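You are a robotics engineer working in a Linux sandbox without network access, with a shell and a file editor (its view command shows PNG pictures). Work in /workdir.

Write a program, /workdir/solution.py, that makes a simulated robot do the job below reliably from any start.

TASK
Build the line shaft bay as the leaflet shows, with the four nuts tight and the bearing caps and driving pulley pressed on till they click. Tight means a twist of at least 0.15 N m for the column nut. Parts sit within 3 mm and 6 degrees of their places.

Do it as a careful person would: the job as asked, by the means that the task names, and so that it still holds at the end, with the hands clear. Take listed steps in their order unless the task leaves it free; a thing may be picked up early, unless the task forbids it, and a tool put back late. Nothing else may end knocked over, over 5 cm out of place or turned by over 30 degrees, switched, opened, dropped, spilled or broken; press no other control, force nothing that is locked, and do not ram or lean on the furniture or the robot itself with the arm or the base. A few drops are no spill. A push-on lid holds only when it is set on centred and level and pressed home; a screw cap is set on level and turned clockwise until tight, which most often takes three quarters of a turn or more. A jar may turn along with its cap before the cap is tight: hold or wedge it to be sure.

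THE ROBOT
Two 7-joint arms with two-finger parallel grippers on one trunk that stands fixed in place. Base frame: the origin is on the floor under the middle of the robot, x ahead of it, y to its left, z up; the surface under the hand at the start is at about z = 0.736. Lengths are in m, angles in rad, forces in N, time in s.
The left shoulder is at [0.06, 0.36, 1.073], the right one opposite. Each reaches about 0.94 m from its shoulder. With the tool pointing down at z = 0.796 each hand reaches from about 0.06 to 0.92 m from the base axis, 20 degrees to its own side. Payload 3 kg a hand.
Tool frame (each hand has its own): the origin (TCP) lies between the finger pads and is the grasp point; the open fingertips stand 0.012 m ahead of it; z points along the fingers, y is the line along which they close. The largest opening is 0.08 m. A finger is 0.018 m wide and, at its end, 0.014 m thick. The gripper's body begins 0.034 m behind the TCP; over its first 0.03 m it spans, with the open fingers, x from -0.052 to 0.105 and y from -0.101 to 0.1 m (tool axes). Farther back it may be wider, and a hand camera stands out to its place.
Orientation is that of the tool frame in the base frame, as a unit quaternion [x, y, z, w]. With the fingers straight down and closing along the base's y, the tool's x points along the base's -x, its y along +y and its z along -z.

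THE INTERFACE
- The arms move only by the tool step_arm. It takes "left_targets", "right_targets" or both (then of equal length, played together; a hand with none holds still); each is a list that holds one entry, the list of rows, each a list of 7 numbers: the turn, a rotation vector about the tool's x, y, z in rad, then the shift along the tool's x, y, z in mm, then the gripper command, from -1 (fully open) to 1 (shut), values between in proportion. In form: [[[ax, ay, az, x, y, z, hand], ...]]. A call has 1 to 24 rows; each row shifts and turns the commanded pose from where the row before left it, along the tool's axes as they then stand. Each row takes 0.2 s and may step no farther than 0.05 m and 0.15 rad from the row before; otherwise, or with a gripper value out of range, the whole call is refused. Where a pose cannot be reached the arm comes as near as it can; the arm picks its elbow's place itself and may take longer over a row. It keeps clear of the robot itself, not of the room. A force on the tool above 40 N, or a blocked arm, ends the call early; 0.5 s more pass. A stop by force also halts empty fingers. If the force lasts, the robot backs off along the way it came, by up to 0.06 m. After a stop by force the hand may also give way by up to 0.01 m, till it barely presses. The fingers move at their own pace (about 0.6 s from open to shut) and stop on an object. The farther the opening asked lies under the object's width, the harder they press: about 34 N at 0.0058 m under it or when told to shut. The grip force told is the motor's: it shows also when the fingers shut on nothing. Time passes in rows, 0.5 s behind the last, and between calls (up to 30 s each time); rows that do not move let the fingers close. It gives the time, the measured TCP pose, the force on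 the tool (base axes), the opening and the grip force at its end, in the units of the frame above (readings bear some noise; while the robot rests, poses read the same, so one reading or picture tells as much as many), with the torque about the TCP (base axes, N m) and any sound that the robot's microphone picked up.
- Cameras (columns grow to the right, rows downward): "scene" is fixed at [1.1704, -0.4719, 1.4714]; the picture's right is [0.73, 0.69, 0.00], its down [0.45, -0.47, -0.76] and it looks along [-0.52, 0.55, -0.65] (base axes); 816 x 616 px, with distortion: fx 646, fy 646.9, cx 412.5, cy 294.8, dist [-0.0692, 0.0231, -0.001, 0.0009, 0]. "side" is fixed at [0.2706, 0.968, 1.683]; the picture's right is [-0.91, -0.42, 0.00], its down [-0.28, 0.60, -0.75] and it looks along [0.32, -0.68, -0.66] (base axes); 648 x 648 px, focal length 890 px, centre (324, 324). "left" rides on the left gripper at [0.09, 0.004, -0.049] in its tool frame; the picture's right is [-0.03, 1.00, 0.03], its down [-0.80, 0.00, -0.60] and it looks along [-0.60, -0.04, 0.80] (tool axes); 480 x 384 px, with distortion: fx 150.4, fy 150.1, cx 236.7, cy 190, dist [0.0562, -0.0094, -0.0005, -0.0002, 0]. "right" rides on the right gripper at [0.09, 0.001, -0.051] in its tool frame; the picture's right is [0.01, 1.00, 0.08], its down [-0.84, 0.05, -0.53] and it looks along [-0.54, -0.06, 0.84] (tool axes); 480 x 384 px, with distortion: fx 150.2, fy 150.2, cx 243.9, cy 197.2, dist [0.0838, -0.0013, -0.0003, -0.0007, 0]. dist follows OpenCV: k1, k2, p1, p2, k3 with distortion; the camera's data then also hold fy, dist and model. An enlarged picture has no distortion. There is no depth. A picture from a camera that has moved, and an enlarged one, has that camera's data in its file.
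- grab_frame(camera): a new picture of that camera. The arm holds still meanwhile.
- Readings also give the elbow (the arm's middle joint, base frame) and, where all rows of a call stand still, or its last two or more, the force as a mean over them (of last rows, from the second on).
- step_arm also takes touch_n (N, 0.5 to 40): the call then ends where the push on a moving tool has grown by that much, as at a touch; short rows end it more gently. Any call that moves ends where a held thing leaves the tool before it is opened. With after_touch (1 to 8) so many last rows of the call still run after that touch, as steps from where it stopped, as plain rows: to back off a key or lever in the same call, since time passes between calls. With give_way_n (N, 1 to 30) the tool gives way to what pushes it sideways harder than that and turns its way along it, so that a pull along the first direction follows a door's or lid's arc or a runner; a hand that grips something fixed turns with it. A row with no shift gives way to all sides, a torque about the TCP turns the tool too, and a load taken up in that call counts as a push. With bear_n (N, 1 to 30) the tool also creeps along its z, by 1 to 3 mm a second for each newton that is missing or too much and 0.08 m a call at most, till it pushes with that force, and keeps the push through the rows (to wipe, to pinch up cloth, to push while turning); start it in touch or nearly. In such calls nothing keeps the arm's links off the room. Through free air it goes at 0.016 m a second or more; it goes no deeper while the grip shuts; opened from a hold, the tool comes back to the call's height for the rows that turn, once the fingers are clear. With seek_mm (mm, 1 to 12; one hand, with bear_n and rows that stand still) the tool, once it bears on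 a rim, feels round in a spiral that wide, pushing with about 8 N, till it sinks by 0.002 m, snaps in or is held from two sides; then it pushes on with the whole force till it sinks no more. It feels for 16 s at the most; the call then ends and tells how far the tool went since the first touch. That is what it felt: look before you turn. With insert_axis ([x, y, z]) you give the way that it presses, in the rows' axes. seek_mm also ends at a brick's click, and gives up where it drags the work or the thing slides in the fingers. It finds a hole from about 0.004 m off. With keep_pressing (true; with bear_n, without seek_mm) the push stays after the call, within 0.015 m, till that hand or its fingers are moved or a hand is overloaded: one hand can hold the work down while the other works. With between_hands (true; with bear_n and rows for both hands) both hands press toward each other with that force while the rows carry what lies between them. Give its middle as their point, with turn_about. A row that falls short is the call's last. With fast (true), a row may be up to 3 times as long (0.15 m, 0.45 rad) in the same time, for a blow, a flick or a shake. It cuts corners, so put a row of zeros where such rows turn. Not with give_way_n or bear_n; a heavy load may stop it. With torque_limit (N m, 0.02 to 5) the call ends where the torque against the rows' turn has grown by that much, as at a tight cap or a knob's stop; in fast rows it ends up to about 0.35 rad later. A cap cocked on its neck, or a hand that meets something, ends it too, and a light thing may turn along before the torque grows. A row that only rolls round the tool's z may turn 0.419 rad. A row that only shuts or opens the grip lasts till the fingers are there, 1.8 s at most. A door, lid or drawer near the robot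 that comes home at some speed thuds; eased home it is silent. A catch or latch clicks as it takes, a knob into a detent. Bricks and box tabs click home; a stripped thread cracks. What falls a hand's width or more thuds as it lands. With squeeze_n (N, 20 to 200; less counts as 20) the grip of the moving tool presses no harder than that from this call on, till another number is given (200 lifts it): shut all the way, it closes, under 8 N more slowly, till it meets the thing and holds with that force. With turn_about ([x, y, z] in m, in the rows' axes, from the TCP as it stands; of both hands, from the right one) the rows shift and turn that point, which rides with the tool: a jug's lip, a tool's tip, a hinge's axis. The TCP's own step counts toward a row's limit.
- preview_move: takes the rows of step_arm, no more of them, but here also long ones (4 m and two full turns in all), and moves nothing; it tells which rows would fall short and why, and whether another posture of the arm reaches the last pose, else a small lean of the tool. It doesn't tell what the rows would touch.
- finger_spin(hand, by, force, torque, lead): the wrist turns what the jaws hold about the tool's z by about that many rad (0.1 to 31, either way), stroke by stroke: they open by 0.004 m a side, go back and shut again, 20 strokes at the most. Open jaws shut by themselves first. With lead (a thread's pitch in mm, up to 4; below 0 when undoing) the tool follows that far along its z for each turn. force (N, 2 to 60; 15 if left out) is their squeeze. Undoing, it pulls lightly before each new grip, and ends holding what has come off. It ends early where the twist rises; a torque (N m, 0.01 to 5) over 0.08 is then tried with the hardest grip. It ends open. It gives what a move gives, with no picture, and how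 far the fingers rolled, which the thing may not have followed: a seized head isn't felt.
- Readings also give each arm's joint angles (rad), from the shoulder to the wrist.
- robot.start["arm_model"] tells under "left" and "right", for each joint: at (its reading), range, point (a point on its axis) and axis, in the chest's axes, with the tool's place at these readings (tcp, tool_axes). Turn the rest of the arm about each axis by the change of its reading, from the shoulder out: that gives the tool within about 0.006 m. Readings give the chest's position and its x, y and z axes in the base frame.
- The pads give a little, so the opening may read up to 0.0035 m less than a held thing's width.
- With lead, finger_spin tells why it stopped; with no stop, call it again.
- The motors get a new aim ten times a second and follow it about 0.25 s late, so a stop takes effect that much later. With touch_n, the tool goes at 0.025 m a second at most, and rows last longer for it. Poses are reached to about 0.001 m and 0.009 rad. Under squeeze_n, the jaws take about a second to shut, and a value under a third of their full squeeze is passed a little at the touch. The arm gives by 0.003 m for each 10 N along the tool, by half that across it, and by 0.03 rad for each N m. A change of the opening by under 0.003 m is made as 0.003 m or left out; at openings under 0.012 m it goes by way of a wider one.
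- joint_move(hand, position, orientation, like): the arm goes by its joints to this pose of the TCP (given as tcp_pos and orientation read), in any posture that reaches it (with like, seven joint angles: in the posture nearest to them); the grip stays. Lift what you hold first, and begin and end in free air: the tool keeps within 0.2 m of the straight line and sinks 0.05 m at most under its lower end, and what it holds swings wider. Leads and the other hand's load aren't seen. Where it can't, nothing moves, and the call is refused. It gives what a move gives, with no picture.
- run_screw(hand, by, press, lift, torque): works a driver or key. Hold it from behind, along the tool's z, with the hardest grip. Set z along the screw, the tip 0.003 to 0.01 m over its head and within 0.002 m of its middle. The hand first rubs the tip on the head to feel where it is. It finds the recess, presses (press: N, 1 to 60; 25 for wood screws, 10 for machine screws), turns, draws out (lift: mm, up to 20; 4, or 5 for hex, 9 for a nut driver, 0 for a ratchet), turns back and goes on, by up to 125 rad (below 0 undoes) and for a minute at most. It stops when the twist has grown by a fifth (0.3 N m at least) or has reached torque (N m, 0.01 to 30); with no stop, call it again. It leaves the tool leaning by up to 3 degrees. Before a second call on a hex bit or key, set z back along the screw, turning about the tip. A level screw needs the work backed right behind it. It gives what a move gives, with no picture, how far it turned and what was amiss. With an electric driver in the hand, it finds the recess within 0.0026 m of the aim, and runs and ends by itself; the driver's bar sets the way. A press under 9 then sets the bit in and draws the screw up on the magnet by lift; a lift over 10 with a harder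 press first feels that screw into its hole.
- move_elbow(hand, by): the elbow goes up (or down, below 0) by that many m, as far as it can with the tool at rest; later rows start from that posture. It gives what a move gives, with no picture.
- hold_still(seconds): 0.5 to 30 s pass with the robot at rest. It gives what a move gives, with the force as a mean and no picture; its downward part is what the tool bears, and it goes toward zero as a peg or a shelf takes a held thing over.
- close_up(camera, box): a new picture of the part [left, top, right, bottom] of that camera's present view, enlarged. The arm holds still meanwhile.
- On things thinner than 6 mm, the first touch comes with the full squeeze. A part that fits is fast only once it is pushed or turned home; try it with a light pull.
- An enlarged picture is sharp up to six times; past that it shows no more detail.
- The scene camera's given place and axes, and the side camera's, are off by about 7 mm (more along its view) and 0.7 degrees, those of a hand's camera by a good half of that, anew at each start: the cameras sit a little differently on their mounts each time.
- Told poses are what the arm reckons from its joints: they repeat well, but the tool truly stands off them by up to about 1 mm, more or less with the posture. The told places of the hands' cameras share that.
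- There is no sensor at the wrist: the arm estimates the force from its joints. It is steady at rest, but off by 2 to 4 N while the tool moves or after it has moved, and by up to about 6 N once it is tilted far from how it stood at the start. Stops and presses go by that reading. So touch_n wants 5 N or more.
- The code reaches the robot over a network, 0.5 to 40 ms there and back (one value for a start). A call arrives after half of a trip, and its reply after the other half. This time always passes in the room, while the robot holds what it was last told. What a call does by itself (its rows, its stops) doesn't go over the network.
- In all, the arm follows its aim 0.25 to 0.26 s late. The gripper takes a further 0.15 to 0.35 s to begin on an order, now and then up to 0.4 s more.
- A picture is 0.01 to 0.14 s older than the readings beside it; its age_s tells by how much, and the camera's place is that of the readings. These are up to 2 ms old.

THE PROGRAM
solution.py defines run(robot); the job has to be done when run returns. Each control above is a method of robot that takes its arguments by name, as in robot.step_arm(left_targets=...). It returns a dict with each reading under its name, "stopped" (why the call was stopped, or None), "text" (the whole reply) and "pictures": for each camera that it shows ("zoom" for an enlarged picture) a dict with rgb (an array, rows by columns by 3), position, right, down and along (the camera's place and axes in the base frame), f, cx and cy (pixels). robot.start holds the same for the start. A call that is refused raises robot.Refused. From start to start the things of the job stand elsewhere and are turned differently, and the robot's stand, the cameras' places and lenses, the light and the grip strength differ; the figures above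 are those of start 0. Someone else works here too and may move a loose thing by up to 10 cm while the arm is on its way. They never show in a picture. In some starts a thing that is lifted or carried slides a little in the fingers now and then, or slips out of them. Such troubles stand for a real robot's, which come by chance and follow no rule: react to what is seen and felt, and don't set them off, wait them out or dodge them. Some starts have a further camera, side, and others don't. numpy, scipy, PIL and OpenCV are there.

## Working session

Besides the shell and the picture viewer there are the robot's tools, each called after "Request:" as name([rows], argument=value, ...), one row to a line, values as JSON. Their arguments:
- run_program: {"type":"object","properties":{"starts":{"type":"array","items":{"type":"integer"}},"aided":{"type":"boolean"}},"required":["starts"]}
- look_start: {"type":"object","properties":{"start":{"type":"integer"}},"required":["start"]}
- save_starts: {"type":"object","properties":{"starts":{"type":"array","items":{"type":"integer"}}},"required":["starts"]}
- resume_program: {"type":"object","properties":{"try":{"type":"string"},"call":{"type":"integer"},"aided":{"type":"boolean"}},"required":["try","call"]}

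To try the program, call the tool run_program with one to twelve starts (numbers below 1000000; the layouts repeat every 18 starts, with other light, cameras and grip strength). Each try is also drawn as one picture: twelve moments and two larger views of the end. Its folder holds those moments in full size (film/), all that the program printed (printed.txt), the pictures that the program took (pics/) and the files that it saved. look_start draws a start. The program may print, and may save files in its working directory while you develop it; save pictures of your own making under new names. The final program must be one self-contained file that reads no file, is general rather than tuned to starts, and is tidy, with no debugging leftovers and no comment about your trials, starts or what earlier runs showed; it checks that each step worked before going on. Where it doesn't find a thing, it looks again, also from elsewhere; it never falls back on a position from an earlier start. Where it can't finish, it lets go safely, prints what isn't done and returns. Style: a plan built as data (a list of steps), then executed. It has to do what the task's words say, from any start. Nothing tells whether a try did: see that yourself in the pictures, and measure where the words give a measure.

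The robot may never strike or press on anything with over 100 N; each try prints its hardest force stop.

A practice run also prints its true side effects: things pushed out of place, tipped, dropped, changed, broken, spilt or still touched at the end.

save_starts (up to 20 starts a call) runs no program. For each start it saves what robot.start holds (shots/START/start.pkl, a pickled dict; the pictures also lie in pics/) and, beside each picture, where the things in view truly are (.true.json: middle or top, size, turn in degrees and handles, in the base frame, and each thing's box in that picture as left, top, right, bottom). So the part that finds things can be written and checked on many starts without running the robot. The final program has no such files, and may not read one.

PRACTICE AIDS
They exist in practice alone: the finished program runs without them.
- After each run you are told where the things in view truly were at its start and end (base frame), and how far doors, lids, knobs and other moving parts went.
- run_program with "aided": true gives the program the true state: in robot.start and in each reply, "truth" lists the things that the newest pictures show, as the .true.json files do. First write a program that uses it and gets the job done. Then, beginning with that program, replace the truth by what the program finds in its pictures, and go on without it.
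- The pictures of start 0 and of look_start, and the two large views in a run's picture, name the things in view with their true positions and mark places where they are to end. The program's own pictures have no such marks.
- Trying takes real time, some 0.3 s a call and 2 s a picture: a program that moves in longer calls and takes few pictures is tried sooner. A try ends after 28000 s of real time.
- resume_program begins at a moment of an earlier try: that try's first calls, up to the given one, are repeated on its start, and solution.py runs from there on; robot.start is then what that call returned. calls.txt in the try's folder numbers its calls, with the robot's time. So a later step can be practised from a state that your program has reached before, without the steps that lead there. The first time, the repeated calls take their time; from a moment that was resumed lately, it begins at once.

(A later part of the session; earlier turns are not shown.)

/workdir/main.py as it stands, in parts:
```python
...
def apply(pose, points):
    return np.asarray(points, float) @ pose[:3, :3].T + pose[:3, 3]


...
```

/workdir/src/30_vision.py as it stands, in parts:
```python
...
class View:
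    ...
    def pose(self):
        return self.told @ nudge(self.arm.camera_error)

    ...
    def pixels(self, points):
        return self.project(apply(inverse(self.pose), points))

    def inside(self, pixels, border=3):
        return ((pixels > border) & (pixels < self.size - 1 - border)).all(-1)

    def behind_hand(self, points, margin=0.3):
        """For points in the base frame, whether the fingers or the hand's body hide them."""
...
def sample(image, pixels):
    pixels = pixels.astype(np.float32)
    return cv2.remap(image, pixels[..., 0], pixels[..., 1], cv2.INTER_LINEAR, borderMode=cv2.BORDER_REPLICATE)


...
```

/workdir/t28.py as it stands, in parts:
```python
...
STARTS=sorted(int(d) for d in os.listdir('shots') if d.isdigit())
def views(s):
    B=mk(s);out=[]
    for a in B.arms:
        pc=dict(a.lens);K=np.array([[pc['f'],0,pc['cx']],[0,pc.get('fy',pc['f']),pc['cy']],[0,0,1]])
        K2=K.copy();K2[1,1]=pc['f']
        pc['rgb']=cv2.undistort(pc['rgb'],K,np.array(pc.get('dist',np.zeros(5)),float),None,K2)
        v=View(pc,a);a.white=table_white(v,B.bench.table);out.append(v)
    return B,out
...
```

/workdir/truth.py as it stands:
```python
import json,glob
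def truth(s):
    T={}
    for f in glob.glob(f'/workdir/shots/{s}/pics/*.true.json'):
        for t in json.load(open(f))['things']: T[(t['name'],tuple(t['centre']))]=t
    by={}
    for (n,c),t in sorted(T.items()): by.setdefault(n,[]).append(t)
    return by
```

```bash
cd /workdir && cat src/50_bench.py
```

```text
# ---------------------------------------------------------------- the parts and the bench they lie on

@dataclass
class Grip:
    """The tool's pose in a part's frame."""
    pose: np.ndarray
    width: float        # of the part between the pads
    span: float         # of what the open fingers have to pass
    cost: float


def grip_pose(tips, yaw, lean, x=0.0):
    """The tool with the lowest edge of its fingertips at a height."""
    return hand_pose((x, 0, tips + 12 * np.cos(np.radians(lean)) + 9 * np.sin(np.radians(abs(lean)))), yaw, lean)


def grips(width, tips, yaws, leans, rolls=(0,), x=0.0, back=0.0, span=0.0, cost=0.0):
    return [Grip(turn(x=roll) @ grip_pose(tips, yaw, lean, x) @ shift(z=-back), width, span or width,
                 cost + max(0, -lean) / 2) for yaw, lean, roll in itertools.product(yaws, leans, rolls)]


def lowest(shape, pose):
    return apply(pose, np.vstack(shape.solids))[:, 2].min()


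def resting(shape, axes):
    """The pose of a shape that is turned so and touches the table, with its middle over the origin."""
    pose = frame(axes[:3, :3], 0) @ shift(*-shape.middle)
    return shift(z=-lowest(shape, pose)) @ pose


@dataclass(eq=False)
class Lie:
    """A part's pose as it rests on the table, and the grips that take it from there."""
    pose: np.ndarray
    grips: list
    turns: tuple = (0,)             # the turns about the vertical at which these grips fit
    tilts: tuple = ()               # the turns about x and y that it may have when it is propped on something
    holder: Shape = None            # what it lies in
    tipped: np.ndarray = None       # if it has fallen over: the pose from which it settles on a better face

    def postures(self, shape):
        propped = [shift(z=lowest(shape, self.pose)) @ resting(shape, turn(*tilt) @ self.pose) for tilt in self.tilts]
        return [self.pose] + propped


def fallen(shape, axes, tip, holds, **more):
    """The lie of a part that has to be tipped about y by an angle, if any; the holds are grips in the table's frame."""
    pose = resting(shape, axes)
    holds = [Grip(inverse(pose) @ grip.pose, grip.width, grip.span, grip.cost) for grip in holds]
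    return Lie(pose, [grip for grip in holds if gap_to(gripper_boxes(0)[4:], grip.pose, shape.cloud).min() > 5],
               tipped=resting(shape, turn(y=tip) @ axes) if tip else None, **more)


def gap_to(boxes, pose, cloud):
    """For each box in the frame of pose, how far the nearest point of the cloud is from it."""
    local = apply(inverse(pose), cloud)
    local = local[((local > boxes[:, 0::2].min(0) - 30) & (local < boxes[:, 1::2].max(0) + 30)).all(1)][:, None]
    outside = np.maximum(np.maximum(boxes[:, 0::2] - local, local - boxes[:, 1::2]), 0)
    return np.sqrt((outside ** 2).sum(2).min(0, initial=900))


def room_round(shape, pose, cloud):
    return gap_to(np.c_[shape.low, shape.high].reshape(1, 6), pose, cloud)[0]


@dataclass(eq=False)
class Kind:
    name: str
    count: int
    shape: Shape
    period: float                   # the turn about the vertical after which it looks the same; 0 if it is round
    colour: str
    lies: list                      # the usual one comes first
    depth: float                    # how far it goes into its seat
    on: tuple                       # the shapes that it sits on
    joints: tuple = ((0, 0, 5),)    # where it meets them
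    push: float = 12.0              # the force, in N, that seats it
    rolls: tuple = ()               # if its axis is level: the turns about it in which it may be seated

    @property
    def axis(self):
        return ALONG if self.rolls else UP

    @property
    def symmetries(self):
        return [turn(x=roll) for roll in self.rolls] or [turn(z=yaw) for yaw in np.arange(0, 360, self.period or 15)]


AROUND, SQUARE, LENGTHWISE, CROSSWISE = range(0, 360, 15), (0, 90, 180, 270), (0, 180), (90, 270)
NOTCH = 7.5     # the turn from one pose of a stroke to the next
LEANS, SLANTS, ROLLS = (0, 10, -10, 20, -20, 30, -30), (0, 20, -20, -38, -48), range(-50, 51, 10)
ON_SIDE, ON_END = turn(y=-90), turn(y=-90) @ turn(z=90)

COLUMN_LIES = [
    Lie(shift(), grips(24, 91.5, SQUARE, LEANS + (-40,))
        + grips(6, 104, AROUND, LEANS + (40, -40, 50, -50, -60), back=6, cost=30)),
    fallen(COLUMN, turn(y=-91.4), 91.4,
           grips(16, 2, LENGTHWISE, SLANTS, x=-6, span=26) + grips(24, 2, LENGTHWISE, SLANTS, x=-36, cost=10)
           + grips(16, 7, LENGTHWISE, SLANTS, (0, 15, -15), x=22, span=26, cost=5)
           + grips(28, 2, LENGTHWISE, SLANTS, x=60, cost=20), tilts=[(0, tilt) for tilt in (-15, -5, 5, 15)])]
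NUT_LIES = [
    Lie(shift(), grips(24, 2.5, AROUND, LEANS + (-40,))),
    fallen(NUT, ON_SIDE, 68, grips(24, 4, LENGTHWISE, SLANTS, x=-4) + grips(16, 4, CROSSWISE, SLANTS)),
    fallen(NUT, turn(y=180), 70, grips(24, 2, LENGTHWISE, SLANTS, x=-3), turns=AROUND)]
BEARING_LIES = [
    Lie(shift(), grips(32, 10.5, LENGTHWISE, LEANS) + grips(16, 10.5, CROSSWISE, LEANS, cost=15)),
    fallen(BEARING, ON_SIDE, 68, grips(32, 2, LENGTHWISE, SLANTS)),
    fallen(BEARING, ON_END, 68, grips(16, 12, LENGTHWISE, SLANTS))]
CAP_LIES = [
    Lie(shift(), grips(33, 2, LENGTHWISE, LEANS) + grips(16, 4.5, CROSSWISE, LEANS, cost=25)),
    fallen(CAP, ON_SIDE, 66, grips(33, 2, LENGTHWISE, SLANTS) + grips(24, 2, CROSSWISE, SLANTS[:3], cost=15)),
    fallen(CAP, ON_END, 68, grips(16, 12, LENGTHWISE, SLANTS))]
GIRDER_LIES = [
    Lie(shift(), grips(24, 2.5, CROSSWISE, LEANS), tilts=[(9, 0)]),
    fallen(GIRDER, ON_SIDE, 70, grips(39, 2, (180,), SLANTS[-1:], x=-21) + grips(23, 2.5, CROSSWISE, LEANS),
           tilts=[(-9, 0), (9, 0)])]
SHAFT_GRIPS = grips(10, -10, LENGTHWISE, LEANS[:3], LEANS, x=-11)
SHAFT_LIES = [
    Lie(shift(z=32.5), SHAFT_GRIPS, tilts=[(0, -3), (0, 3)], holder=CRADLE),
    Lie(resting(SHAFT, turn(y=3.4)), SHAFT_GRIPS, tilts=[(0, -8), (0, 5)])]
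PULLEY_GRIPS = grips(52, -7, (180,), LEANS, LEANS[:3])
PULLEY_LIES = [
    Lie(shift(z=30), PULLEY_GRIPS, LENGTHWISE, holder=RACK), Lie(shift(z=26), PULLEY_GRIPS, LENGTHWISE),
    fallen(PULLEY, ON_SIDE, 0, grips(52, 2, (180,), (-38, -48, -60, -75), x=-2), turns=AROUND,
           tilts=[(0, tilt) for tilt in (15, 30, 45, 60)])]

KINDS = {kind.name: kind for kind in (
    Kind("column", 4, COLUMN, 90, "green", COLUMN_LIES, depth=10.5, on=(DECK,)),
    Kind("girder", 2, GIRDER, 180, "black", GIRDER_LIES, depth=30, on=(COLUMN,), joints=((0, -STUD_Y, 10), (0, STUD_Y, 10))),
    Kind("nut", 4, NUT, 0, "warm", NUT_LIES, depth=7, on=(COLUMN, GIRDER), joints=((0, 0, 0),)),
    Kind("bearing", 2, BEARING, 180, "warm", BEARING_LIES, depth=7, on=(GIRDER,), push=20),
    Kind("shaft", 1, SHAFT, 360, "any", SHAFT_LIES, depth=20, on=(BEARING,), rolls=ROLLS,
         joints=((-FRAME_X - SHAFT_X, 0, 0), (FRAME_X - SHAFT_X, 0, 0))),
    Kind("cap", 2, CAP, 180, "warm", CAP_LIES, depth=6.5, on=(BEARING,)),
    Kind("pulley", 1, PULLEY, 180, "blue", PULLEY_LIES, depth=18, on=(SHAFT,), joints=((0, 0, 0),), rolls=ROLLS))}

# A colour, the heights over the table at which its parts show it, and how long their patches can be.
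PATCHES = (("green", (10, 50, 90), 8, 70), ("blue", (38,), 16, 90), ("black", (10,), 110, 200),
           ("any", (16,), 150, 280), ("warm", (10,), 12, 70))
FALLEN_PATCHES = (("green", (16,), 60, 170), ("blue", (12,), 30, 90), ("black", (25,), 25, 130))


@dataclass(eq=False)
class Thing:
    shape: Shape
    pose: np.ndarray
    kind: Kind = None
    lie: Lie = None
    seat: np.ndarray = None     # its place in the floor's frame, once it sits there
    met: float = 1.0            # how well its shape fitted when it was found

    @property
    def cloud(self):
        return apply(self.pose, self.shape.cloud)

    @property
    def middle(self):
        return apply(self.pose, self.shape.middle)

    @property
    def fallen(self):
        return self.lie.tipped is not None

    @property
    def stand(self):
        """The lie in which it is set down on the bare table."""
        return self.kind.lies[1] if self.lie.holder else self.lie

    @property
    def propped(self):
        return tilt_of(self.pose @ inverse(self.lie.pose)) > 0.5

    @property
    def period(self):
        return 360 if self.fallen or self.propped else self.kind.period

    def turnings(self, within, step):
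        """Its pose, turned about the vertical by angles between which its corners move by step."""
        radius = np.linalg.norm((self.surround(0) - self.middle)[:, :2], axis=1).max()
        within = min(within, self.period / 2)
        count = int(within / np.degrees(step / radius) + 0.7)
        return [spun(self.pose, yaw, self.middle) for yaw in np.linspace(-within, within, 2 * count + 1)]

    def doubt(self, across, height, yaw):
        """How far its pose may be off."""
        return across, across, height + 8 * self.propped, 6 * self.propped, 6 * self.propped, yaw if self.period else 0

    def overlaps(self, other):
        return any(room_round(a.shape, a.pose, [b.middle]) < 4 for a, b in ((self, other), (other, self)))

    def surround(self, margin):
        """The corners of a box round it."""
        return apply(self.pose, box(*np.c_[self.shape.low - margin, self.shape.high + margin].ravel()))


@dataclass
class Transfer:
    """One way to bring a part from where it is to a goal."""
    cost: float
    part: Thing
    arm: Arm
    grip: Grip
    start: np.ndarray
    goal: np.ndarray
    opening: float = OPEN
    dragged: bool = False


class Bench:
    """What is known of the table and of the things on it, and what the hands can do among them."""

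    def __init__(self, arms):
        self.arms, self.table = arms, 740.0
        self.parts, self.fixtures = [], []
        self.floor = np.eye(4)
        self.top = np.zeros(CELLS.shape[:2], bool)      # the cells that are known to be on the table

    def things(self, *without):
        """All that stands on the table."""
        held = [arm.held for arm in self.arms]
        things = [Thing(FLOOR, self.floor), Thing(DECK, self.floor, seat=np.eye(4))] + self.fixtures + self.parts
        return [thing for thing in things if thing not in without and thing not in held]

    def cloud(self, *without):
        return np.vstack([thing.cloud for thing in self.things(*without)])

    def missing(self):
        return [kind for kind in KINDS.values() if sum(part.kind is kind for part in self.parts) < kind.count]

    def loose(self, kind):
        return [part for part in self.parts if part.kind is kind and part.seat is None]

    def seated(self, kind, seat):
        """The part that sits at this seat, or None."""
        return next((part for part in self.parts
                     if part.kind is kind and part.seat is not None and distance(part.seat, seat) < 20), None)

    @property
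    def shaft(self):
        return self.seated(KINDS["shaft"], SHAFT_SEAT)

    def place_floor(self, floor):
        self.floor = floor
        for part in self.parts:
            if part.seat is not None:
                part.pose = floor @ part.seat

    def hand_clear(self, pose, opening, cloud, fingers=1.0, body=7.0):
        """Whether the hand at this pose keeps its distance from the table and the cloud."""
        boxes, room = gripper_boxes(opening), np.repeat((fingers, body), 4)
        bottoms = pose[2, 3] + np.minimum(boxes[:, 0::2] * pose[2, :3], boxes[:, 1::2] * pose[2, :3]).sum(1)
        return all(bottoms - self.table >= room) and all(gap_to(boxes, pose, cloud) >= room)

    def way_in(self, pose, opening, cloud):
        """Whether the open hand can come down to this pose."""
        poses = [lifted(pose, up) for up in (0, 15, 35)]
        poses += [shift(z=up) @ poses[-1] for up in (25, 65, 115)]
        return all(self.hand_clear(pose, opening, cloud) for pose in poses)

    def passes(self, arm, pose, cloud):
        """Whether the hand at this pose has room to spare for what it holds, or else for opening."""
        if not self.hand_clear(pose, arm.gap, cloud, 12, 15):
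            return False
        if arm.held:
            return room_round(arm.held.shape, pose @ arm.grasp, cloud) >= 12
        return self.hand_clear(pose, OPEN, cloud, 12, 15)

    def askance(self, arm, pose, point):
        """Poses that swing about the vertical through a point, from a second angle of view to the given pose."""
        def free(pose):
            return arm.reaches(pose, -15) and self.passes(arm, arm.drawn_in(pose), cloud)

        cloud = self.cloud()
        swings = [[pose, *itertools.takewhile(free, (spun(pose, side * yaw, point) for yaw in (15, 30, 45, 60)))]
                  for side in SIDES]
        best = max(swings, key=lambda swing: len(swing) - self.strain(arm, swing[-1]) / 30)
        return [arm.drawn_in(pose) for pose in best[::-1]]

    @staticmethod
    def strain(arm, pose):
        """How awkward a pose is for an arm."""
        return np.maximum(0, 30 - arm.slack(pose)) + 0.04 * abs(arm.roll(pose) + 20) + tilt_of(pose @ DOWN) / 2

    def transfers(self, part, start, lie, goals, arms):
        """The ways to take the part, as it lies at start, to one of the goals; the best come first."""
        ways, goals = [], np.reshape(goals, (-1, 4, 4))
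        starts = [start @ inverse(lie.pose) @ turn(z=yaw) @ lie.pose for yaw in lie.turns]
        for arm, grip, pose in itertools.product(arms, lie.grips, starts):
            first, last = pose @ grip.pose, goals @ grip.pose
            if arm.reaches(first):
                costs = grip.cost + self.strain(arm, first) + self.strain(arm, last) + distance(first, last) / 60
                ways += [Transfer(costs[k], part, arm, grip, pose, goals[k]) for k in np.flatnonzero(arm.reaches(last))]
        cloud, openings = self.cloud(part), {}
        for way in sorted(ways, key=lambda way: way.cost):
            span, first = way.grip.span, way.start @ way.grip.pose
            if first.tobytes() not in openings:
                openings[first.tobytes()] = next((span + play for play, room in ((22, 29), (14, 19), (7, 7))
                                                  if self.way_in(first, span + room, cloud)), None)
            way.opening = openings[first.tobytes()]
            if way.opening and self.way_in(way.goal @ way.grip.pose, span + 7, cloud):
                yield way

    def transfer(self, part, start, lie, goals, arms):
        return next(self.transfers(part, start, lie, goals, arms), None)

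    def spots(self, part, pose, yaws, count=4, apart=35):
        """Free places for a part in a pose, with room for the fingers; the nearest to both shoulders come first."""
        taken = covered(thing.cloud for thing in self.things(part))
        free = largest(grown(self.top, -8)) & ~grown(taken, 6)
        farther = np.max([np.linalg.norm(CELLS - arm.shoulder[:2], axis=2) for arm in self.arms], axis=0)
        costs = np.where(grown(taken, 34) | grown(~self.top, apart - 15), np.inf, farther + 20 * grown(taken, 44))
        spots = []
        for yaw in yaws:
            footprint = covered([apply(level(*CELLS[30, 30], 0, yaw) @ pose, part.shape.corners)])[:61, :61]
            left = np.where(cv2.erode(free.astype(np.uint8), footprint.astype(np.uint8)), costs, np.inf)
            for _ in range(count):
                point = CELLS.reshape(-1, 2)[left.argmin()]
                spots.append((left.min(), level(*point, self.table, yaw) @ pose))
                left[np.hypot(*(CELLS - point).T).T < apart] = np.inf
        return [spot for cost, spot in sorted(spots, key=lambda entry: entry[0]) if cost < np.inf]

    def near_spots(self, part):
        return self.spots(part, part.stand.pose, np.arange(0, part.kind.period or 1, 15))

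    def all_spots(self, part, pose):
        return self.spots(part, pose, range(0, 360, 30), 40, 60)

    def move_to(self, part, spot):
        """The best way to stand the part on a spot, or None."""
        return self.transfer(part, part.pose, part.lie, [spot @ same for same in part.kind.symmetries], self.arms)

    def right(self, part):
        """A transfer that tips a fallen part up, or else lays it where a hand can do that; or None."""
        lie = part.lie
        tips, moves = (self.transfers(part, part.pose, lie, self.all_spots(part, pose), self.arms)
                       for pose in (lie.tipped, lie.pose))
        moves = (way for way in moves
                 if self.transfer(part, way.goal, lie, way.goal @ inverse(lie.pose) @ lie.tipped, self.arms))
        return next(itertools.chain(tips, moves), None)

    def half_turn(self, pulley, arm):
        """A transfer that stands the pulley on the table, and the poses in which the hand goes round it there."""
        lie, cloud = Lie(PULLEY_LIES[1].pose, PULLEY_GRIPS), self.cloud(pulley)
        for way in self.transfers(pulley, pulley.pose, lie, self.all_spots(pulley, lie.pose), [arm]):
            for side in SIDES:
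                poses = [way.goal @ grip_pose(-7, 180 + side * yaw, 0) for yaw in range(0, 181, 20)]
                poses.append(way.goal @ turn(z=180) @ way.grip.pose)
                if all(arm.reaches(pose) and self.hand_clear(pose, OPEN, cloud, 5, 12) for pose in poses):
                    if self.way_in(poses[-1], OPEN, cloud):
                        return way, poses
        raise Trouble("there is no room to turn the pulley round")

    def choose(self, kind, seat, arms):
        """The best next transfer towards filling a seat, and whether it ends there and not at a spot on the way."""
        goals = [self.floor @ seat @ symmetry for symmetry in kind.symmetries]
        parts = [part for part in self.loose(kind) if distance(part.pose, goals[0]) < 30] or self.loose(kind)
        for part in parts:
            way = part.fallen and self.right(part)
            if way:
                return way, False
        upright = [part for part in parts if not part.fallen]
        ways = [self.transfer(part, part.pose, part.lie, goals, arms) for part in upright]
        choices = [(way.cost, way, True) for way in ways if way]
        for part in upright:
            for tried, spot in enumerate(self.near_spots(part)):
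                if any(part.lie.holder or cost < 50 + 10 * tried for cost, _, _ in choices):
                    break
                second = self.transfer(part, spot, part.stand, goals, arms)
                first = second and self.move_to(part, spot)
                if first:
                    choices.append((30 + first.cost + second.cost, first, False))
        if choices:
            return min(choices, key=lambda choice: choice[0])[1:]
        for way in itertools.chain(*map(self.rescues, parts), *map(self.drags, parts)):
            return way, False
        raise Trouble(f"no hand can bring a {kind.name} to its place")

    def can_take(self, part, pose):
        return self.transfer(part, pose, part.lie, pose, self.arms) is not None

    def without(self, parts, *fixtures):
        """The bench as it would be with some parts gone and more fixtures on it."""
        bench = copy.copy(self)
        bench.parts, bench.fixtures = [part for part in self.parts if part not in parts], [*self.fixtures, *fixtures]
        return bench

    def built(self):
        """The bench as it will be once the frames stand."""
        return self.without([part for part in self.parts if part.shape in (COLUMN, GIRDER)], Thing(BUILT_BAY, self.floor))

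    def precaution(self):
        """A transfer that helps a small part which the frames would shut in, or None."""
        built = self.built()
        return next((way for part in built.parts if not built.can_take(part, part.pose) for way in self.rescues(part)), None)

    def rescues(self, stranded):
        """Transfers that bring a part, or else a neighbour that is in the hand's way, to a free spot."""
        def frees(parts):
            return self.without(parts).can_take(stranded, stranded.pose)

        near = [part for part in self.parts
                if part.seat is None and not part.lie.holder and distance(part.pose, stranded.pose) < 150]
        near.sort(key=lambda part: -distance(part.pose, stranded.pose))
        for part in list(near):
            others = [other for other in near if other is not part]
            near = others if frees(others) else near
        for part in (near or [stranded]) if frees(near) else ():
            for spot in self.near_spots(part) if self.can_take(part, part.pose) else ():
                way = self.move_to(part, spot)
                if way and distance(spot, stranded.pose) > 80 and self.built().can_take(part, spot):
                    yield way

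    def pinches(self, part):
        """Makeshift grips, from any side and anywhere along a part, that are good enough for dragging it."""
        own, size = part.cloud, part.shape.high - part.shape.low
        length, along = max(0, size.max() / 2 - 12) * (size.max() > 60), part.pose[:3, size.argmax()]
        for offset, yaw, lean, aside in itertools.product(np.linspace(-length, length, 1 + int(length / 10)), AROUND,
                                                          LEANS + (-40, -50), (0, 6, -6)):
            x, y, z = part.middle + offset * along
            pose = shift(x, y) @ grip_pose(max(z - 7, self.table + 2), yaw, lean) @ shift(aside)
            local = apply(inverse(pose), own)
            between = local[(abs(local[:, 0]) < 12) & (local[:, 2] < 14), 1]
            pose, width = pose @ shift(y=(between.min() + between.max()) / 2), np.ptp(between)
            if width < OPEN - 22 and gap_to(gripper_boxes(0)[4:], pose, own).min() > 5:
                yield Grip(inverse(part.pose) @ pose, width, width, 2 * width + abs(offset) / 5 + 3 * abs(aside))

    def drags(self, part):
        """Transfers that slide a part which cannot be gripped properly over the table, to where it can."""
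        cloud, off_table = self.cloud(part), ~grown(self.top, 8)

        def stages(step, pose):
            return [shift(*share * step) @ pose for share in np.linspace(0.15, 1, 8)]

        steps = [turn(z=yaw)[:3, 0] * length for length in (40, 70, 100, 140) for yaw in AROUND]
        steps = [step for step in steps
                 if not (off_table & covered([part.cloud + step])).any()
                 and all(room_round(part.shape, pose, cloud) > 0 for pose in stages(step, part.pose))
                 and all(self.can_take(part, pose) for pose in stages(step, part.pose)[-2:])]
        for way in self.transfers(part, part.pose, Lie(part.pose, list(self.pinches(part))), part.pose, self.arms):
            for step in steps:
                if all(way.arm.reaches(pose) and self.hand_clear(pose, way.opening, cloud)
                       for pose in stages(step, part.pose @ way.grip.pose)):
                    yield replace(way, goal=shift(*step) @ part.pose, dragged=True)

    def best_pose(self, poses, opening, arms, touched):
        """Which of the arms and which of the poses are best for touching a thing."""
        cloud = self.cloud(touched)
        choices = [(self.strain(arm, pose), arm, pose) for arm in arms for pose in poses if arm.reaches(pose)]
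        for _, arm, pose in sorted(choices, key=lambda choice: choice[0]):
            if self.way_in(pose, opening, cloud):
                return arm, pose
        raise Trouble(f"no hand can get at the {touched.kind.name}")

    def stroke(self, nut, seat, opening):
        """The arm and the poses, round the nut's seat, of the longest clockwise stroke that a hand can make."""
        cloud, strokes = self.cloud(nut), []
        for arm, lean in itertools.product(self.arms, (0, 10, -20, -30, -40)):
            rolls = np.arange(-196, 108, NOTCH)[::-arm.sign]
            poses = [grip_pose(6, arm.outward(seat[:3, 3]) + arm.sign * roll, lean) for roll in rolls]
            for free, run in itertools.groupby(poses, lambda pose: arm.reaches(seat @ pose, 9)
                                               and self.hand_clear(seat @ pose, opening, cloud)):
                run = list(run)
                if free and len(run) > 5:
                    slack = min(arm.slack(seat @ pose) for pose in run)
                    strokes.append((NOTCH * len(run) / (3 if lean else 1) - abs(lean) / 3 + min(slack, 100) / 10, arm, run))
        if not strokes:
            raise Trouble("no hand can get round the nut")
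        return max(strokes, key=lambda stroke: stroke[0])[1:]

    def detour(self, arm, start, goal):
        """The poses of a level way that carries a part round the bay floor rather than over it."""
        def cost(poses):
            points = np.array(poses)[:, :3, 3]
            over = (abs(apply(inverse(self.floor), points)[:, :2]) < FLOOR.high[:2] + 25).all(1)
            return np.linalg.norm(np.diff(points, axis=0), axis=1) @ (1 + 5 * (over | ~arm.reaches(np.array(poses), 0)))[1:]

        (x, y, z), (side, front) = apply(inverse(self.floor), goal[:3, 3]), FLOOR.high[:2] + 50
        ring = apply(self.floor, [(-side, y, z), (-side, -front, z), (x, -front, z), (side, -front, z), (side, y, z)])
        vias = [()] + [ring[a:b][::order] for a, b in itertools.combinations(range(6), 2) for order in SIDES]
        return min((arm.sweep(start, goal, via) for via in vias), key=cost)

    def route(self, arm, goal):
        """The legs of the lowest way up, across and down that passes everything with room to spare."""
        cloud, start = self.cloud(), arm.pose
        least = max(start[2, 3], goal[2, 3], 0 if arm.held else self.table + 170)
        for height in least + np.arange(0, 300, 15):
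            ends = [shift(z=height - pose[2, 3]) @ pose for pose in (start, goal)]
            across = self.detour(arm, *ends) if arm.held else arm.sweep(*ends)
            if all(self.passes(arm, pose, cloud) for pose in across):
                return [across[:1], across[1:], [arm.drawn_in(goal)]]
        raise Trouble("no free way for the hand")
```

```bash
cd /workdir && cat t27.py t28.py st.py; cat dev.py
```

```text
from st import *
run='035_start42'
class R: start=pickle.load(open('/workdir/shots/0/start.pkl','rb'))
B=Builder(R());A={}
for k,a in zip('lr',B.arms):
    f=FA();f.mount=a.mount;f.camera_error=np.zeros(6);f.held=None;A[k]=f
for k,n in (('l',15),('r',30)): A[k].white=table_white(pv(run,n,A[k],80),745);print(A[k].white)
ims=[]
for k,n in (('l',15),('l',115),('r',124)):
    v=pv(run,n,A[k],80);m=colour_masks(v);ims.append(v.rgb.astype(np.uint8));ims.append(np.uint8(np.dstack([m['warm'],m['green'],m['black']])*255))
sv([cv2.resize(i,None,fx=1.3,fy=1.3) for i in ims[::2]+ims[1::2]],3)
from st import *
from t12 import mk
import os
np.set_printoptions(precision=2,suppress=True,linewidth=200)
STARTS=sorted(int(d) for d in os.listdir('shots') if d.isdigit())
def views(s):
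    B=mk(s);out=[]
    for a in B.arms:
        pc=dict(a.lens);K=np.array([[pc['f'],0,pc['cx']],[0,pc.get('fy',pc['f']),pc['cy']],[0,0,1]])
        K2=K.copy();K2[1,1]=pc['f']
        pc['rgb']=cv2.undistort(pc['rgb'],K,np.array(pc.get('dist',np.zeros(5)),float),None,K2)
        v=View(pc,a);a.white=table_white(v,B.bench.table);out.append(v)
    return B,out
if __name__=='__main__':
    ims=[];W=[]
    for s in STARTS:
        try: B,vs=views(s)
        except Exception as e: print(s,repr(e));continue
        w=B.arms[0].white;W.append((np.log(w[1]/np.sqrt(w[0]*w[2])),np.log(w[0]/w[2]),w.mean(),s))
        v=vs[0];X,Y=np.meshgrid(np.arange(500,1000,4.),np.arange(-380,380,4.)+B.bench.floor[1,3]+100,indexing='ij')
        im=sample(v.rgb,v.pixels(np.dstack([X,Y,0*X+B.bench.table]))).astype(np.uint8);cv2.putText(im,str(s),(2,12),0,.4,(255,255,0));ims.append(im)
    W=np.array(W);o=np.argsort(W[:,0]);sv([ims[i] for i in o],10);print(np.percentile(W,[0,5,50,95,100],axis=0))
import pickle,sys,time
import main
from main import *
np.set_printoptions(precision=1,suppress=True,linewidth=200)
def ld(s,tag):
    st=pickle.load(open(f'/workdir/states/{s}_{tag}.pkl','rb'))
    class R: start=pickle.load(open('/workdir/shots/0/start.pkl','rb'))
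    B=Builder(R());b=B.bench;b.floor,b.table,b.top=st['floor'],st['table'],st['top']
    b.parts=[Thing(KINDS[k].shape,p,KINDS[k],KINDS[k].lies[l],s) for k,p,s,l in st['parts']];b.fixtures=[Thing(getattr(main,k),p) for k,p in st['fix']]
    return B,b
import json,re,glob
class FA: pass
def arms_of(s,tag=17):
    import os
    while not os.path.exists(f'/workdir/states/{s}_{tag}.pkl'): tag-=1
    out={}
    for k,d in zip('lr',pickle.load(open(f'/workdir/states/{s}_{tag}.pkl','rb'))['arms']):
        a=FA();vars(a).update(d);a.held=None;out[k]=a
    return out
def pv(run,n,arm,gap=23):
    j=json.load(open(f'runs/{run}/raw/{n}.json'));j['rgb']=cv2.imread(f'runs/{run}/raw/{n}.jpg')[...,::-1]
    arm.pose=camera_pose(j)@inverse(arm.mount);arm.gap=gap
    return View(j,arm)
def draw(v,items=(),k=1):
    im=(255*(np.clip(v.rgb,0,255)/255)**.7).astype(np.uint8)
    if k!=1: im=cv2.resize(im,None,fx=k,fy=k,interpolation=cv2.INTER_CUBIC)
    for sh,p in items:
        for q in ((v.edges(sh,p)[1]+.5)*k-.5).round().astype(int): im[q[1],q[0]]=(0,255,0)
    return im
def sv(ims,cols,name='v/a.png'):
    ims=list(ims)+[np.zeros_like(ims[0])]*(-len(ims)%cols)
    cv2.imwrite(name,np.vstack([np.hstack(ims[i:i+cols]) for i in range(0,len(ims),cols)])[...,::-1])
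"""Development hooks: logging, overlay pictures, truth in place of the survey."""
import sys,os,pickle,time,inspect
sys.path.insert(0,'/workdir')
import main
from main import *
from truth import truth
np.set_printoptions(precision=2,suppress=True,linewidth=200)
LOG=open('log.txt','w');N=[0,0];T0=time.time()
def log(*a): print(*a,file=LOG,flush=True)
def start_no(): return int(os.getcwd().split('start')[-1].split('_')[0])
def p6(T): return np.r_[T[:3,3],Rotation.from_matrix(T[:3,:3]).as_rotvec(degrees=True)]
def who(n=2):
    out=[];f=sys._getframe(n)
    while f and len(out)<3:
        nm=f.f_code.co_name
        if nm[0]!='<' and nm not in('best_fit','fit','move','glide','settle','w','bear_down','close_in','attempt','execute','run_plan','run','_run_code','_run_module_code','run_path','main'): out.append(nm)
        f=f.f_back
    return '<'.join(out)
_call=Rig.call
def call(self,control,**kw):
    r=_call(self,control,**kw);N[0]+=1
    sd=kw.get('hand') or kw.get('camera') or ('left' if 'left_targets' in kw else 'right' if 'right_targets' in kw else getattr(self,'last','right'))
    self.last=sd
    if control=='close_up':
        import json
        os.makedirs('raw',exist_ok=True);pc=r['pictures']['zoom'];cv2.imwrite(f'raw/{N[0]}.jpg',pc['rgb'][...,::-1],[1,96])
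        json.dump({k:np.asarray(v).tolist() for k,v in pc.items() if k!='rgb'},open(f'raw/{N[0]}.json','w'))
    if control not in('close_up','grab_frame'):
        a=self.arms[sd=='right'];e=0
        ex={k:v for k,v in kw.items() if 'targets' not in k and k not in('seconds','insert_axis')}
        lines=[l for l in r['text'].splitlines() if not l.startswith(('left_','right_','t:','chest')) and 'joints allow' not in l and 'stops so far' not in l]
        if 'left_targets' in kw and 'right_targets' in kw: lines.append(f"R p{self.arms[1].pose[:3,3].round(1)} F{self.arms[1].force.round(1)} g{self.arms[1].gap:.1f}")
        if who().startswith('go'): lines.insert(0,'J'+str(np.round(a.reading('joint angles'),1)))
        log(f"#{N[0]} t{r['t']:.0f} {control[:4]} {sd[0]} {who()} {ex or ''} p{a.pose[:3,3].round(1)} F{a.force.round(1)} M{a.twist:.2f} g{a.gap:.1f}/{a.reading('gripper_force'):.0f}", ' | '.join(lines)[:300])
    return r
Rig.call=call
_adjust=main.adjust
def shape_name(sh): return next((k for k,v in vars(main).items() if v is sh),'PAD')
LAST=[None,0]
def adjust_(sights,spread,reaches,*more):
    x,met,l=_adjust(sights,spread,reaches,*more)
    key=(N[0],who().split('<')[0],sights[-1].shape if sights else None)
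    if key==LAST[0] and key[1] in('sight_seat','locate','sight') and met<LAST[1]: return x,met,l
    LAST[:]=key,met
    if not DRAW[0] or (who().startswith('identify') and met<.45): return x,met,l
    N[1]+=1;os.makedirs('ov',exist_ok=True);ims=[]
    ims={}
    for s in sights:
        v=s.view;cam,pose=s.place(x)
        if id(v) not in ims: ims[id(v)]=(255*(np.clip(v.rgb,0,255)/255)**.8).astype(np.uint8)
        _,px,_,_=v.edges(s.shape,v.pose@inverse(cam)@pose,s.others,s.of_hand)
        for q in px.round().astype(int): ims[id(v)][q[1],q[0]]=(0,255,0) if s.shape is not COLUMN else (255,0,255)
    cv2.imwrite(f'ov/{N[1]:03d}.jpg',np.hstack(list(ims.values())[-4:])[...,::-1],[1,92])
    log(f"   fit{N[1]} @{N[0]} {who()} {shape_name(sights[-1].shape)} met {met:.2f} len {l:.0f} x {x}")
    return x,met,l
DRAW=[True]
main.adjust=adjust_
def save(B,tag):
    st=dict(n=N[0],floor=B.bench.floor,table=B.bench.table,top=B.bench.top,sounds=B.rig.sounds,
        parts=[(p.kind.name,p.pose,p.seat,p.kind.lies.index(p.lie)) for p in B.bench.parts],fix=[(shape_name(p.shape),p.pose) for p in B.bench.fixtures],
        arms=[dict(camera_error=a.camera_error,white=a.white,opening=a.opening,width=a.width,grasp=a.grasp,mount=a.mount,lens=a.lens,posture=a.posture,shoulder=a.shoulder,held=B.bench.parts.index(a.held) if a.held else None) for a in B.arms])
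    os.makedirs('/workdir/states',exist_ok=True)
    pickle.dump(st,open(f'/workdir/states/{start_no()}_{tag}.pkl','wb'));log('== saved',tag,'call',N[0],'real',round(time.time()-T0))
def restore(robot,tag):
    st=pickle.load(open(f'/workdir/states/{start_no()}_{tag}.pkl','rb'));N[0]=st['n']
    s0=pickle.load(open('/workdir/shots/0/start.pkl','rb'))
    class R:
        start={**s0,**robot.start,'pictures':s0['pictures']}
        def __getattr__(s,k): return getattr(robot,k)
    B=Builder(R());b=B.bench;b.floor,b.table,b.top,B.rig.sounds=st['floor'],st['table'],st['top'],st['sounds']
    b.parts=[Thing(KINDS[k].shape,p,KINDS[k],KINDS[k].lies[sum(l)],s) for k,p,s,*l in st['parts']];b.fixtures=[Thing(getattr(main,k),p) for k,p in st['fix']]
    for a,d in zip(B.arms,st['arms']):
        vars(a).update(d);a.held=None if d['held'] is None else b.parts[d['held']]
    return B
def run_plan(robot,first=0,last=99):
    import traceback
    B=restore(robot,str(first)) if first else Builder(robot)
    def pr(*a): log('!!',*a);print(N[0],*a)
    main.print=pr
    try:
        for k,step in list(enumerate(PLAN))[first:last]:
            if k: save(B,str(k))
            log('=====',k,step[0])
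            if execute(B,[step]): pr('FAILED',k);break
        attempt('clear',B.withdraw,B.let_go)
    except Exception: pr(traceback.format_exc())
    print('calls',N[0],'real',round(time.time()-T0));log('END')
    return B
def lie_no(p): return p.kind.lies.index(p.lie) if p.lie in p.kind.lies else -1
_identify=Surveyor.identify
def identify(self,arm,guesses):
    n=len(self.bench.parts);mets=[];bf=main.best_fit
    def w(*a,**k):
        r=bf(*a,**k);mets.append(r[1]);return r
    main.best_fit=w
    try: _identify(self,arm,guesses)
    finally: main.best_fit=bf
    log('   ID',guesses[0].middle[:2].round(),' '.join(f'{g.kind.name[:3]}{lie_no(g)}:{m:.2f}' for g,m in zip(guesses,mets)),'ADDED' if len(self.bench.parts)>n else '')
Surveyor.identify=identify
_take=Builder.reach
def take(self,way,*a):
    p=way.part;f=lambda T:f'{T[:3,3].round()} yaw{hand_yaw(T):.0f} tilt{tilt_of(T@DOWN):.0f} roll{way.arm.roll(T):.0f} bend{way.arm.bends(T).round()} slack{way.arm.slack(T):.0f}'
    log('  TAKE',p.kind.name,lie_no(p),way.arm.side,f'w{way.grip.width} cost{way.cost:.0f}{" DRAG"*way.dragged}',f(way.start@way.grip.pose),'->',f(way.goal@way.grip.pose))
    _take(self,way,*a)
Builder.reach=take
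def topple(B,p,rng,axes=np.eye(4),tip=68,holds=None):
    b=B.bench;K=p.kind;old=p.lie
    p.lie=fallen(K.shape,axes,tip,holds)
    spots=b.all_spots(p,p.lie.tipped);rng.shuffle(spots)
    w=next(w for i in range(0,len(spots),5) if (w:=b.transfer(p,p.pose,p.lie,spots[i:i+5],B.arms)))
    B.relay(w);return b.parts[-1]
```

```bash
cd /workdir && cat t12.py | head -50; python3 t27.py
```

```text
import pickle,time,sys
from main import *
from truth import truth
np.set_printoptions(precision=0,suppress=True,linewidth=200)
class R: pass
PUL={0:(672,-166),1:(546,-286),2:(631,-82),3:(610,-415),4:(620,-230),5:(566,-295),6:(626,-243),7:(514,-418),8:(630,-110),9:(600,-300),10:(622,-402),11:(628,-335),12:(640,-140),13:(570,-341),14:(596,-321),15:(538,-358),16:(562,-336),17:(600,-374)}
def mk(s):
    r=R();r.start=pickle.load(open(f'shots/{s}/start.pkl','rb'))
    B=Builder(r);b=B.bench
    T=truth(s);f=T['bay floor'][0];z=f['foot_top_z'][0]*1000
    F=level(f['centre'][0]*1000,f['centre'][1]*1000,z,f['yaw'])
    if F[0,1]<0: F=F@turn(z=180)
    b.floor,b.table=F,z
    for n,k in (('bay column','column'),('bay girder','girder'),('column nut','nut'),('shaft bearing','bearing'),('line shaft','shaft'),('bearing cap','cap')):
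        for t in T[n]:
            K=KINDS[k];b.parts.append(Thing(K.shape,level(t['centre'][0]*1000,t['centre'][1]*1000,z+K.lies[0].pose[2,3],t['yaw']+90*(k=='shaft')),K,K.lies[0]))
    K=KINDS['pulley'];b.parts.append(Thing(K.shape,level(*PUL[s%18],z+30,-90),K,K.lies[0]));b.fixtures+=[Thing(p.lie.holder,p.pose) for p in b.parts if p.lie.holder]
    b.fixtures.append(Thing(LEAFLET,F@shift(-50,180,0)))
    b.top=covered([np.vstack([b.cloud(),apply(F,[(x,y,0) for x in(-600,600) for y in (-230,150)])])])
    return B
if __name__=='__main__':
  for s in map(int,sys.argv[1:]) if sys.argv[1:] else range(18):
    B=mk(s);b=B.bench;F=b.floor;t0=time.time();out=[]
    for w in iter(b.precaution,None): out.append(f"RESCUE {w.part.kind.name}{w.part.pose[:2,3]}->{w.goal[:2,3]}");w.part.pose=w.goal
    for name,act,K,seat in PLAN[2:]:
        k=K.name
        if not b.loose(K): out.append(k[:3]+':absent');continue
        for _ in range(3):
            try: w,d=b.choose(K,shift(25*(k=='pulley'))@seat,b.arms[k=='pulley':])
            except Trouble: out.append(k[:3]+':NONE');p=b.loose(K)[0];p.seat=seat;p.pose=F@seat;break
            out.append(f"{k[:1] if d else '>'}:{w.arm.side[0]}{w.cost:.0f}"+('*' if w.grip.width==6 else ''))
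            p=w.part;p.pose=w.goal
            if d: p.seat=inverse(F)@w.goal;break
        try:
            if k=='nut':
                a,st=b.stroke(p,shift(*p.pose[:3,3]),33);out.append(f"[{a.side[0]}{7.5*(len(st)-1):.0f}/{tilt_of(st[0]@DOWN):.0f}]")
            if k=='cap':
                top=shift(*apply(p.pose,(0,0,24)));a,q=b.best_pose([top @ hand_pose((0, 0, 0), yaw, lean) @ shift(z=-12) for yaw in AROUND for lean in (0, 10, 20)],0,b.arms,p);out.append(f"[{tilt_of(q@DOWN):.0f}]")
            if k=='pulley':
                p.pose=F@seat;out.append(f"slack{w.arm.slack(F@shift(-25)@p.seat@w.grip.pose):.0f}")
                for a,th,end in ((b.arms[0],b.seated(KINDS['shaft'],SHAFT_SEAT),SHAFT_SEAT@shift(-105)),(b.arms[1],p,seat@shift(11.5)@turn(z=180))):
                    a,q=b.best_pose([F@ end @ turn(x=roll) @ hand_pose((0, 0, 0), 0, lean) @ shift(9, 0, -9) for roll in ROLLS for lean in ((0, 15, 30) if a.sign>0 else (20,30))],0,[a],th);out.append(f"[{tilt_of(q@DOWN):.0f},{a.slack(q):.0f}]")
        except Trouble as e: out.append('!!'+str(e))
    print(s,' '.join(out),round(time.time()-t0),flush=True)
[147.9 151.1 124.3]
[156.3 160.  132.3]
```

View /workdir/v/a.png

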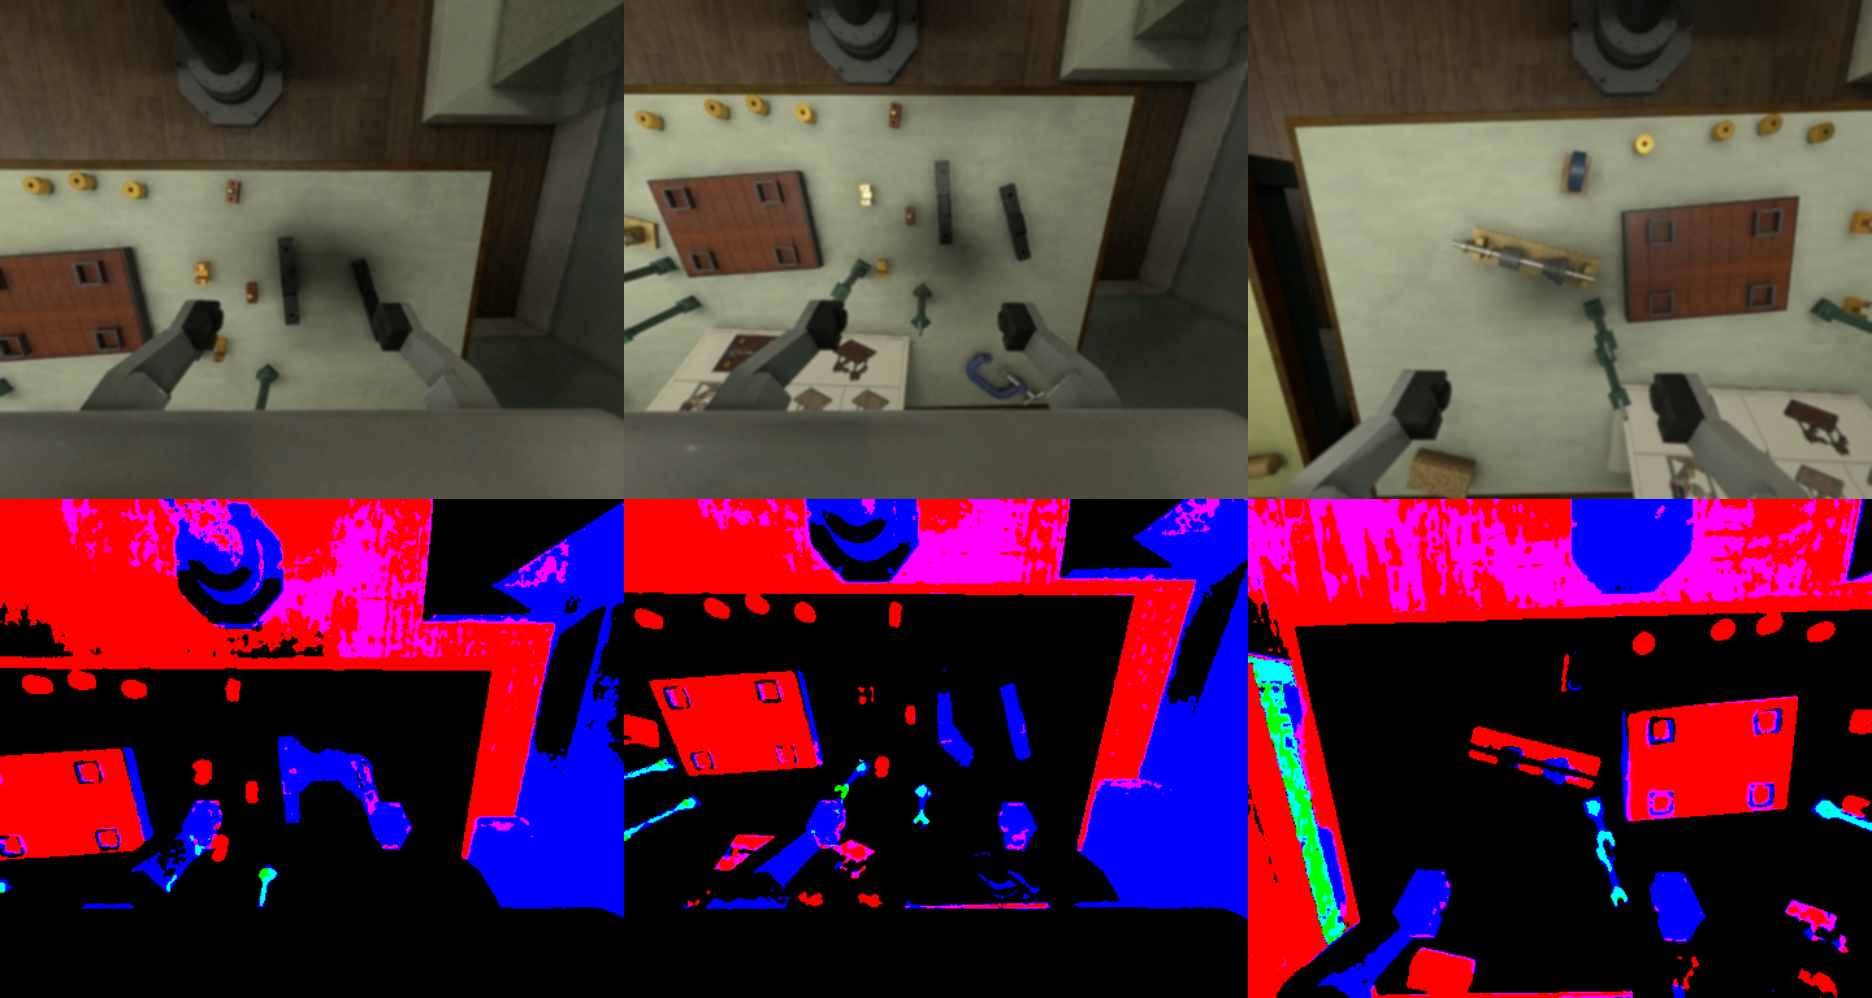

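```bash
cd /workdir && cat > t29.py <<'E'
from t28 import *
PT={'column':[(0,0,z) for z in range(25,96,10)],'girder':[(0,y,12) for y in (-40,-30,30,40)],'nut':[(x,y,12) for x,y in((7,0),(-7,0),(0,7),(0,-7))],'bearing':[(0,y,12) for y in(-8,0,8)],'cap':[(0,y,9) for y in(-10,-7,7,10)]}
S={k:[] for k in PT}
for s in STARTS:
    try: B,vs=views(s)
    except Exception as e: continue
    for v in vs:
        rgb=v.rgb/v.arm.white;value=rgb.max(2);pale=(value-rgb.min(2))<.2*value;rgb=rgb/np.percentile(value[pale],80)
        for p in B.bench.parts:
            k=p.kind.name
            if k not in PT or np.linalg.norm(p.pose[:2,3]-v.pose[:2,3])>400: continue
            P=apply(p.pose,PT[k]);px=v.pixels(P)
            if not v.inside(px).all() or v.behind_hand(P,12).any(): continue
            best=min(((sample(rgb.astype(np.float32),(px+d)[None])[0]) for d in itertools.product(range(-3,4),repeat=2)),key=lambda c:c[:,2 if k not in('column','girder') else 0].mean())
            c=np.median(best,0);h=cv2.cvtColor(c[None,None].astype(np.float32),cv2.COLOR_RGB2HSV)[0,0];h[0]=(h[0]+60)%360-60
            S[k].append(np.r_[h,s])
for k in S:
    a=np.array(S[k]);print(k,len(a));print(np.percentile(a[:,:3],[0,1,5,25,50,75,95,99,100],axis=0).T)
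a=np.array(S['column']);print(a[np.argsort(a[:,1])[:12]].T);print(a[np.argsort(-a[:,0])[:12]].T)
E
python3 t29.py 2>&1 | tail -40; cat runs/03[45]_*/log.txt | grep "  ID" | grep -v ADDED | python3 -c "
import sys,re,numpy as np
m=[(max(map(float,re.findall(r':(\d\.\d+)',l))),l.strip()[:90]) for l in sys.stdin];m.sort(reverse=True);print(len(m));print([a for a,b in m[:40]])"; cat runs/03[45]_*/log.txt | grep "  ID" | grep ADDED | python3 -c "
import sys,re,numpy as np
m=[(max(map(float,re.findall(r':(\d\.\d+)',l))),l.strip()[:90]) for l in sys.stdin];m.sort();print(len(m));print([a for a,b in m[:30]])"
```

```text
column 125
[[104.68 109.14 114.08 121.73 127.87 134.8  142.08 143.47 144.36]
 [  0.16   0.18   0.22   0.26   0.28   0.3    0.35   0.41   0.43]
 [  0.24   0.25   0.27   0.31   0.34   0.37   0.41   0.42   0.42]]
girder 141
[[-56.69 -53.57 -22.18  15.01  29.92  45.74  81.5  287.32 289.52]
 [  0.     0.01   0.01   0.04   0.06   0.08   0.12   0.14   0.16]
 [  0.11   0.11   0.14   0.17   0.2    0.22   0.27   0.31   0.32]]
nut 768
[[ 0.   31.65 34.6  38.28 41.61 44.39 47.24 53.38 64.99]
 [ 0.    0.18  0.49  0.58  0.63  0.69  0.78  0.82  0.87]
 [ 0.    0.26  0.53  0.67  0.77  0.89  1.08  1.24  1.56]]
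bearing 208
[[27.35 29.98 33.29 36.42 39.3  42.44 46.64 49.43 58.97]
 [ 0.29  0.33  0.47  0.56  0.62  0.69  0.78  0.86  0.87]
 [ 0.34  0.42  0.46  0.57  0.66  0.76  1.03  1.35  1.43]]
cap 227
[[-6.55 -2.42  2.16  9.14 13.39 16.96 21.39 25.   30.66]
 [ 0.    0.41  0.46  0.56  0.63  0.68  0.77  0.84  0.91]
 [ 0.    0.33  0.45  0.54  0.61  0.67  0.76  0.79  0.84]]
[[116.25 121.66 118.36 135.72 133.32 121.73 141.89 136.24 138.03 124.3  138.68 133.36]
 [  0.16   0.18   0.18   0.21   0.21   0.22   0.22   0.22   0.23   0.23   0.23   0.23]
 [  0.35   0.37   0.36   0.31   0.29   0.3    0.31   0.39   0.32   0.3    0.4    0.39]
 [147.   147.   143.    47.   167.     9.    42.   135.   164.   148.   175.    42.  ]]
[[144.36 143.49 143.4  143.39 142.6  142.41 142.13 141.89 141.47 141.29 140.07 139.03]
 [  0.33   0.24   0.29   0.34   0.31   0.3    0.32   0.22   0.26   0.28   0.27   0.3 ]
 [  0.3    0.29   0.35   0.32   0.31   0.38   0.33   0.31   0.36   0.37   0.34   0.27]
 [ 13.    42.   161.   145.   137.   144.   137.    42.   108.   109.   152.    70.  ]]
335
[0.83, 0.83, 0.78, 0.77, 0.76, 0.73, 0.73, 0.72, 0.72, 0.65, 0.64, 0.62, 0.6, 0.59, 0.59, 0.58, 0.57, 0.57, 0.55, 0.55, 0.54, 0.54, 0.54, 0.54, 0.53, 0.53, 0.53, 0.52, 0.52, 0.52, 0.51, 0.51, 0.51, 0.51, 0.51, 0.51, 0.51, 0.5, 0.5, 0.49]
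380
[0.56, 0.56, 0.57, 0.57, 0.58, 0.58, 0.59, 0.6, 0.6, 0.6, 0.6, 0.6, 0.61, 0.61, 0.61, 0.61, 0.62, 0.62, 0.62, 0.63, 0.63, 0.63, 0.63, 0.63, 0.64, 0.64, 0.64, 0.64, 0.64, 0.65]
```

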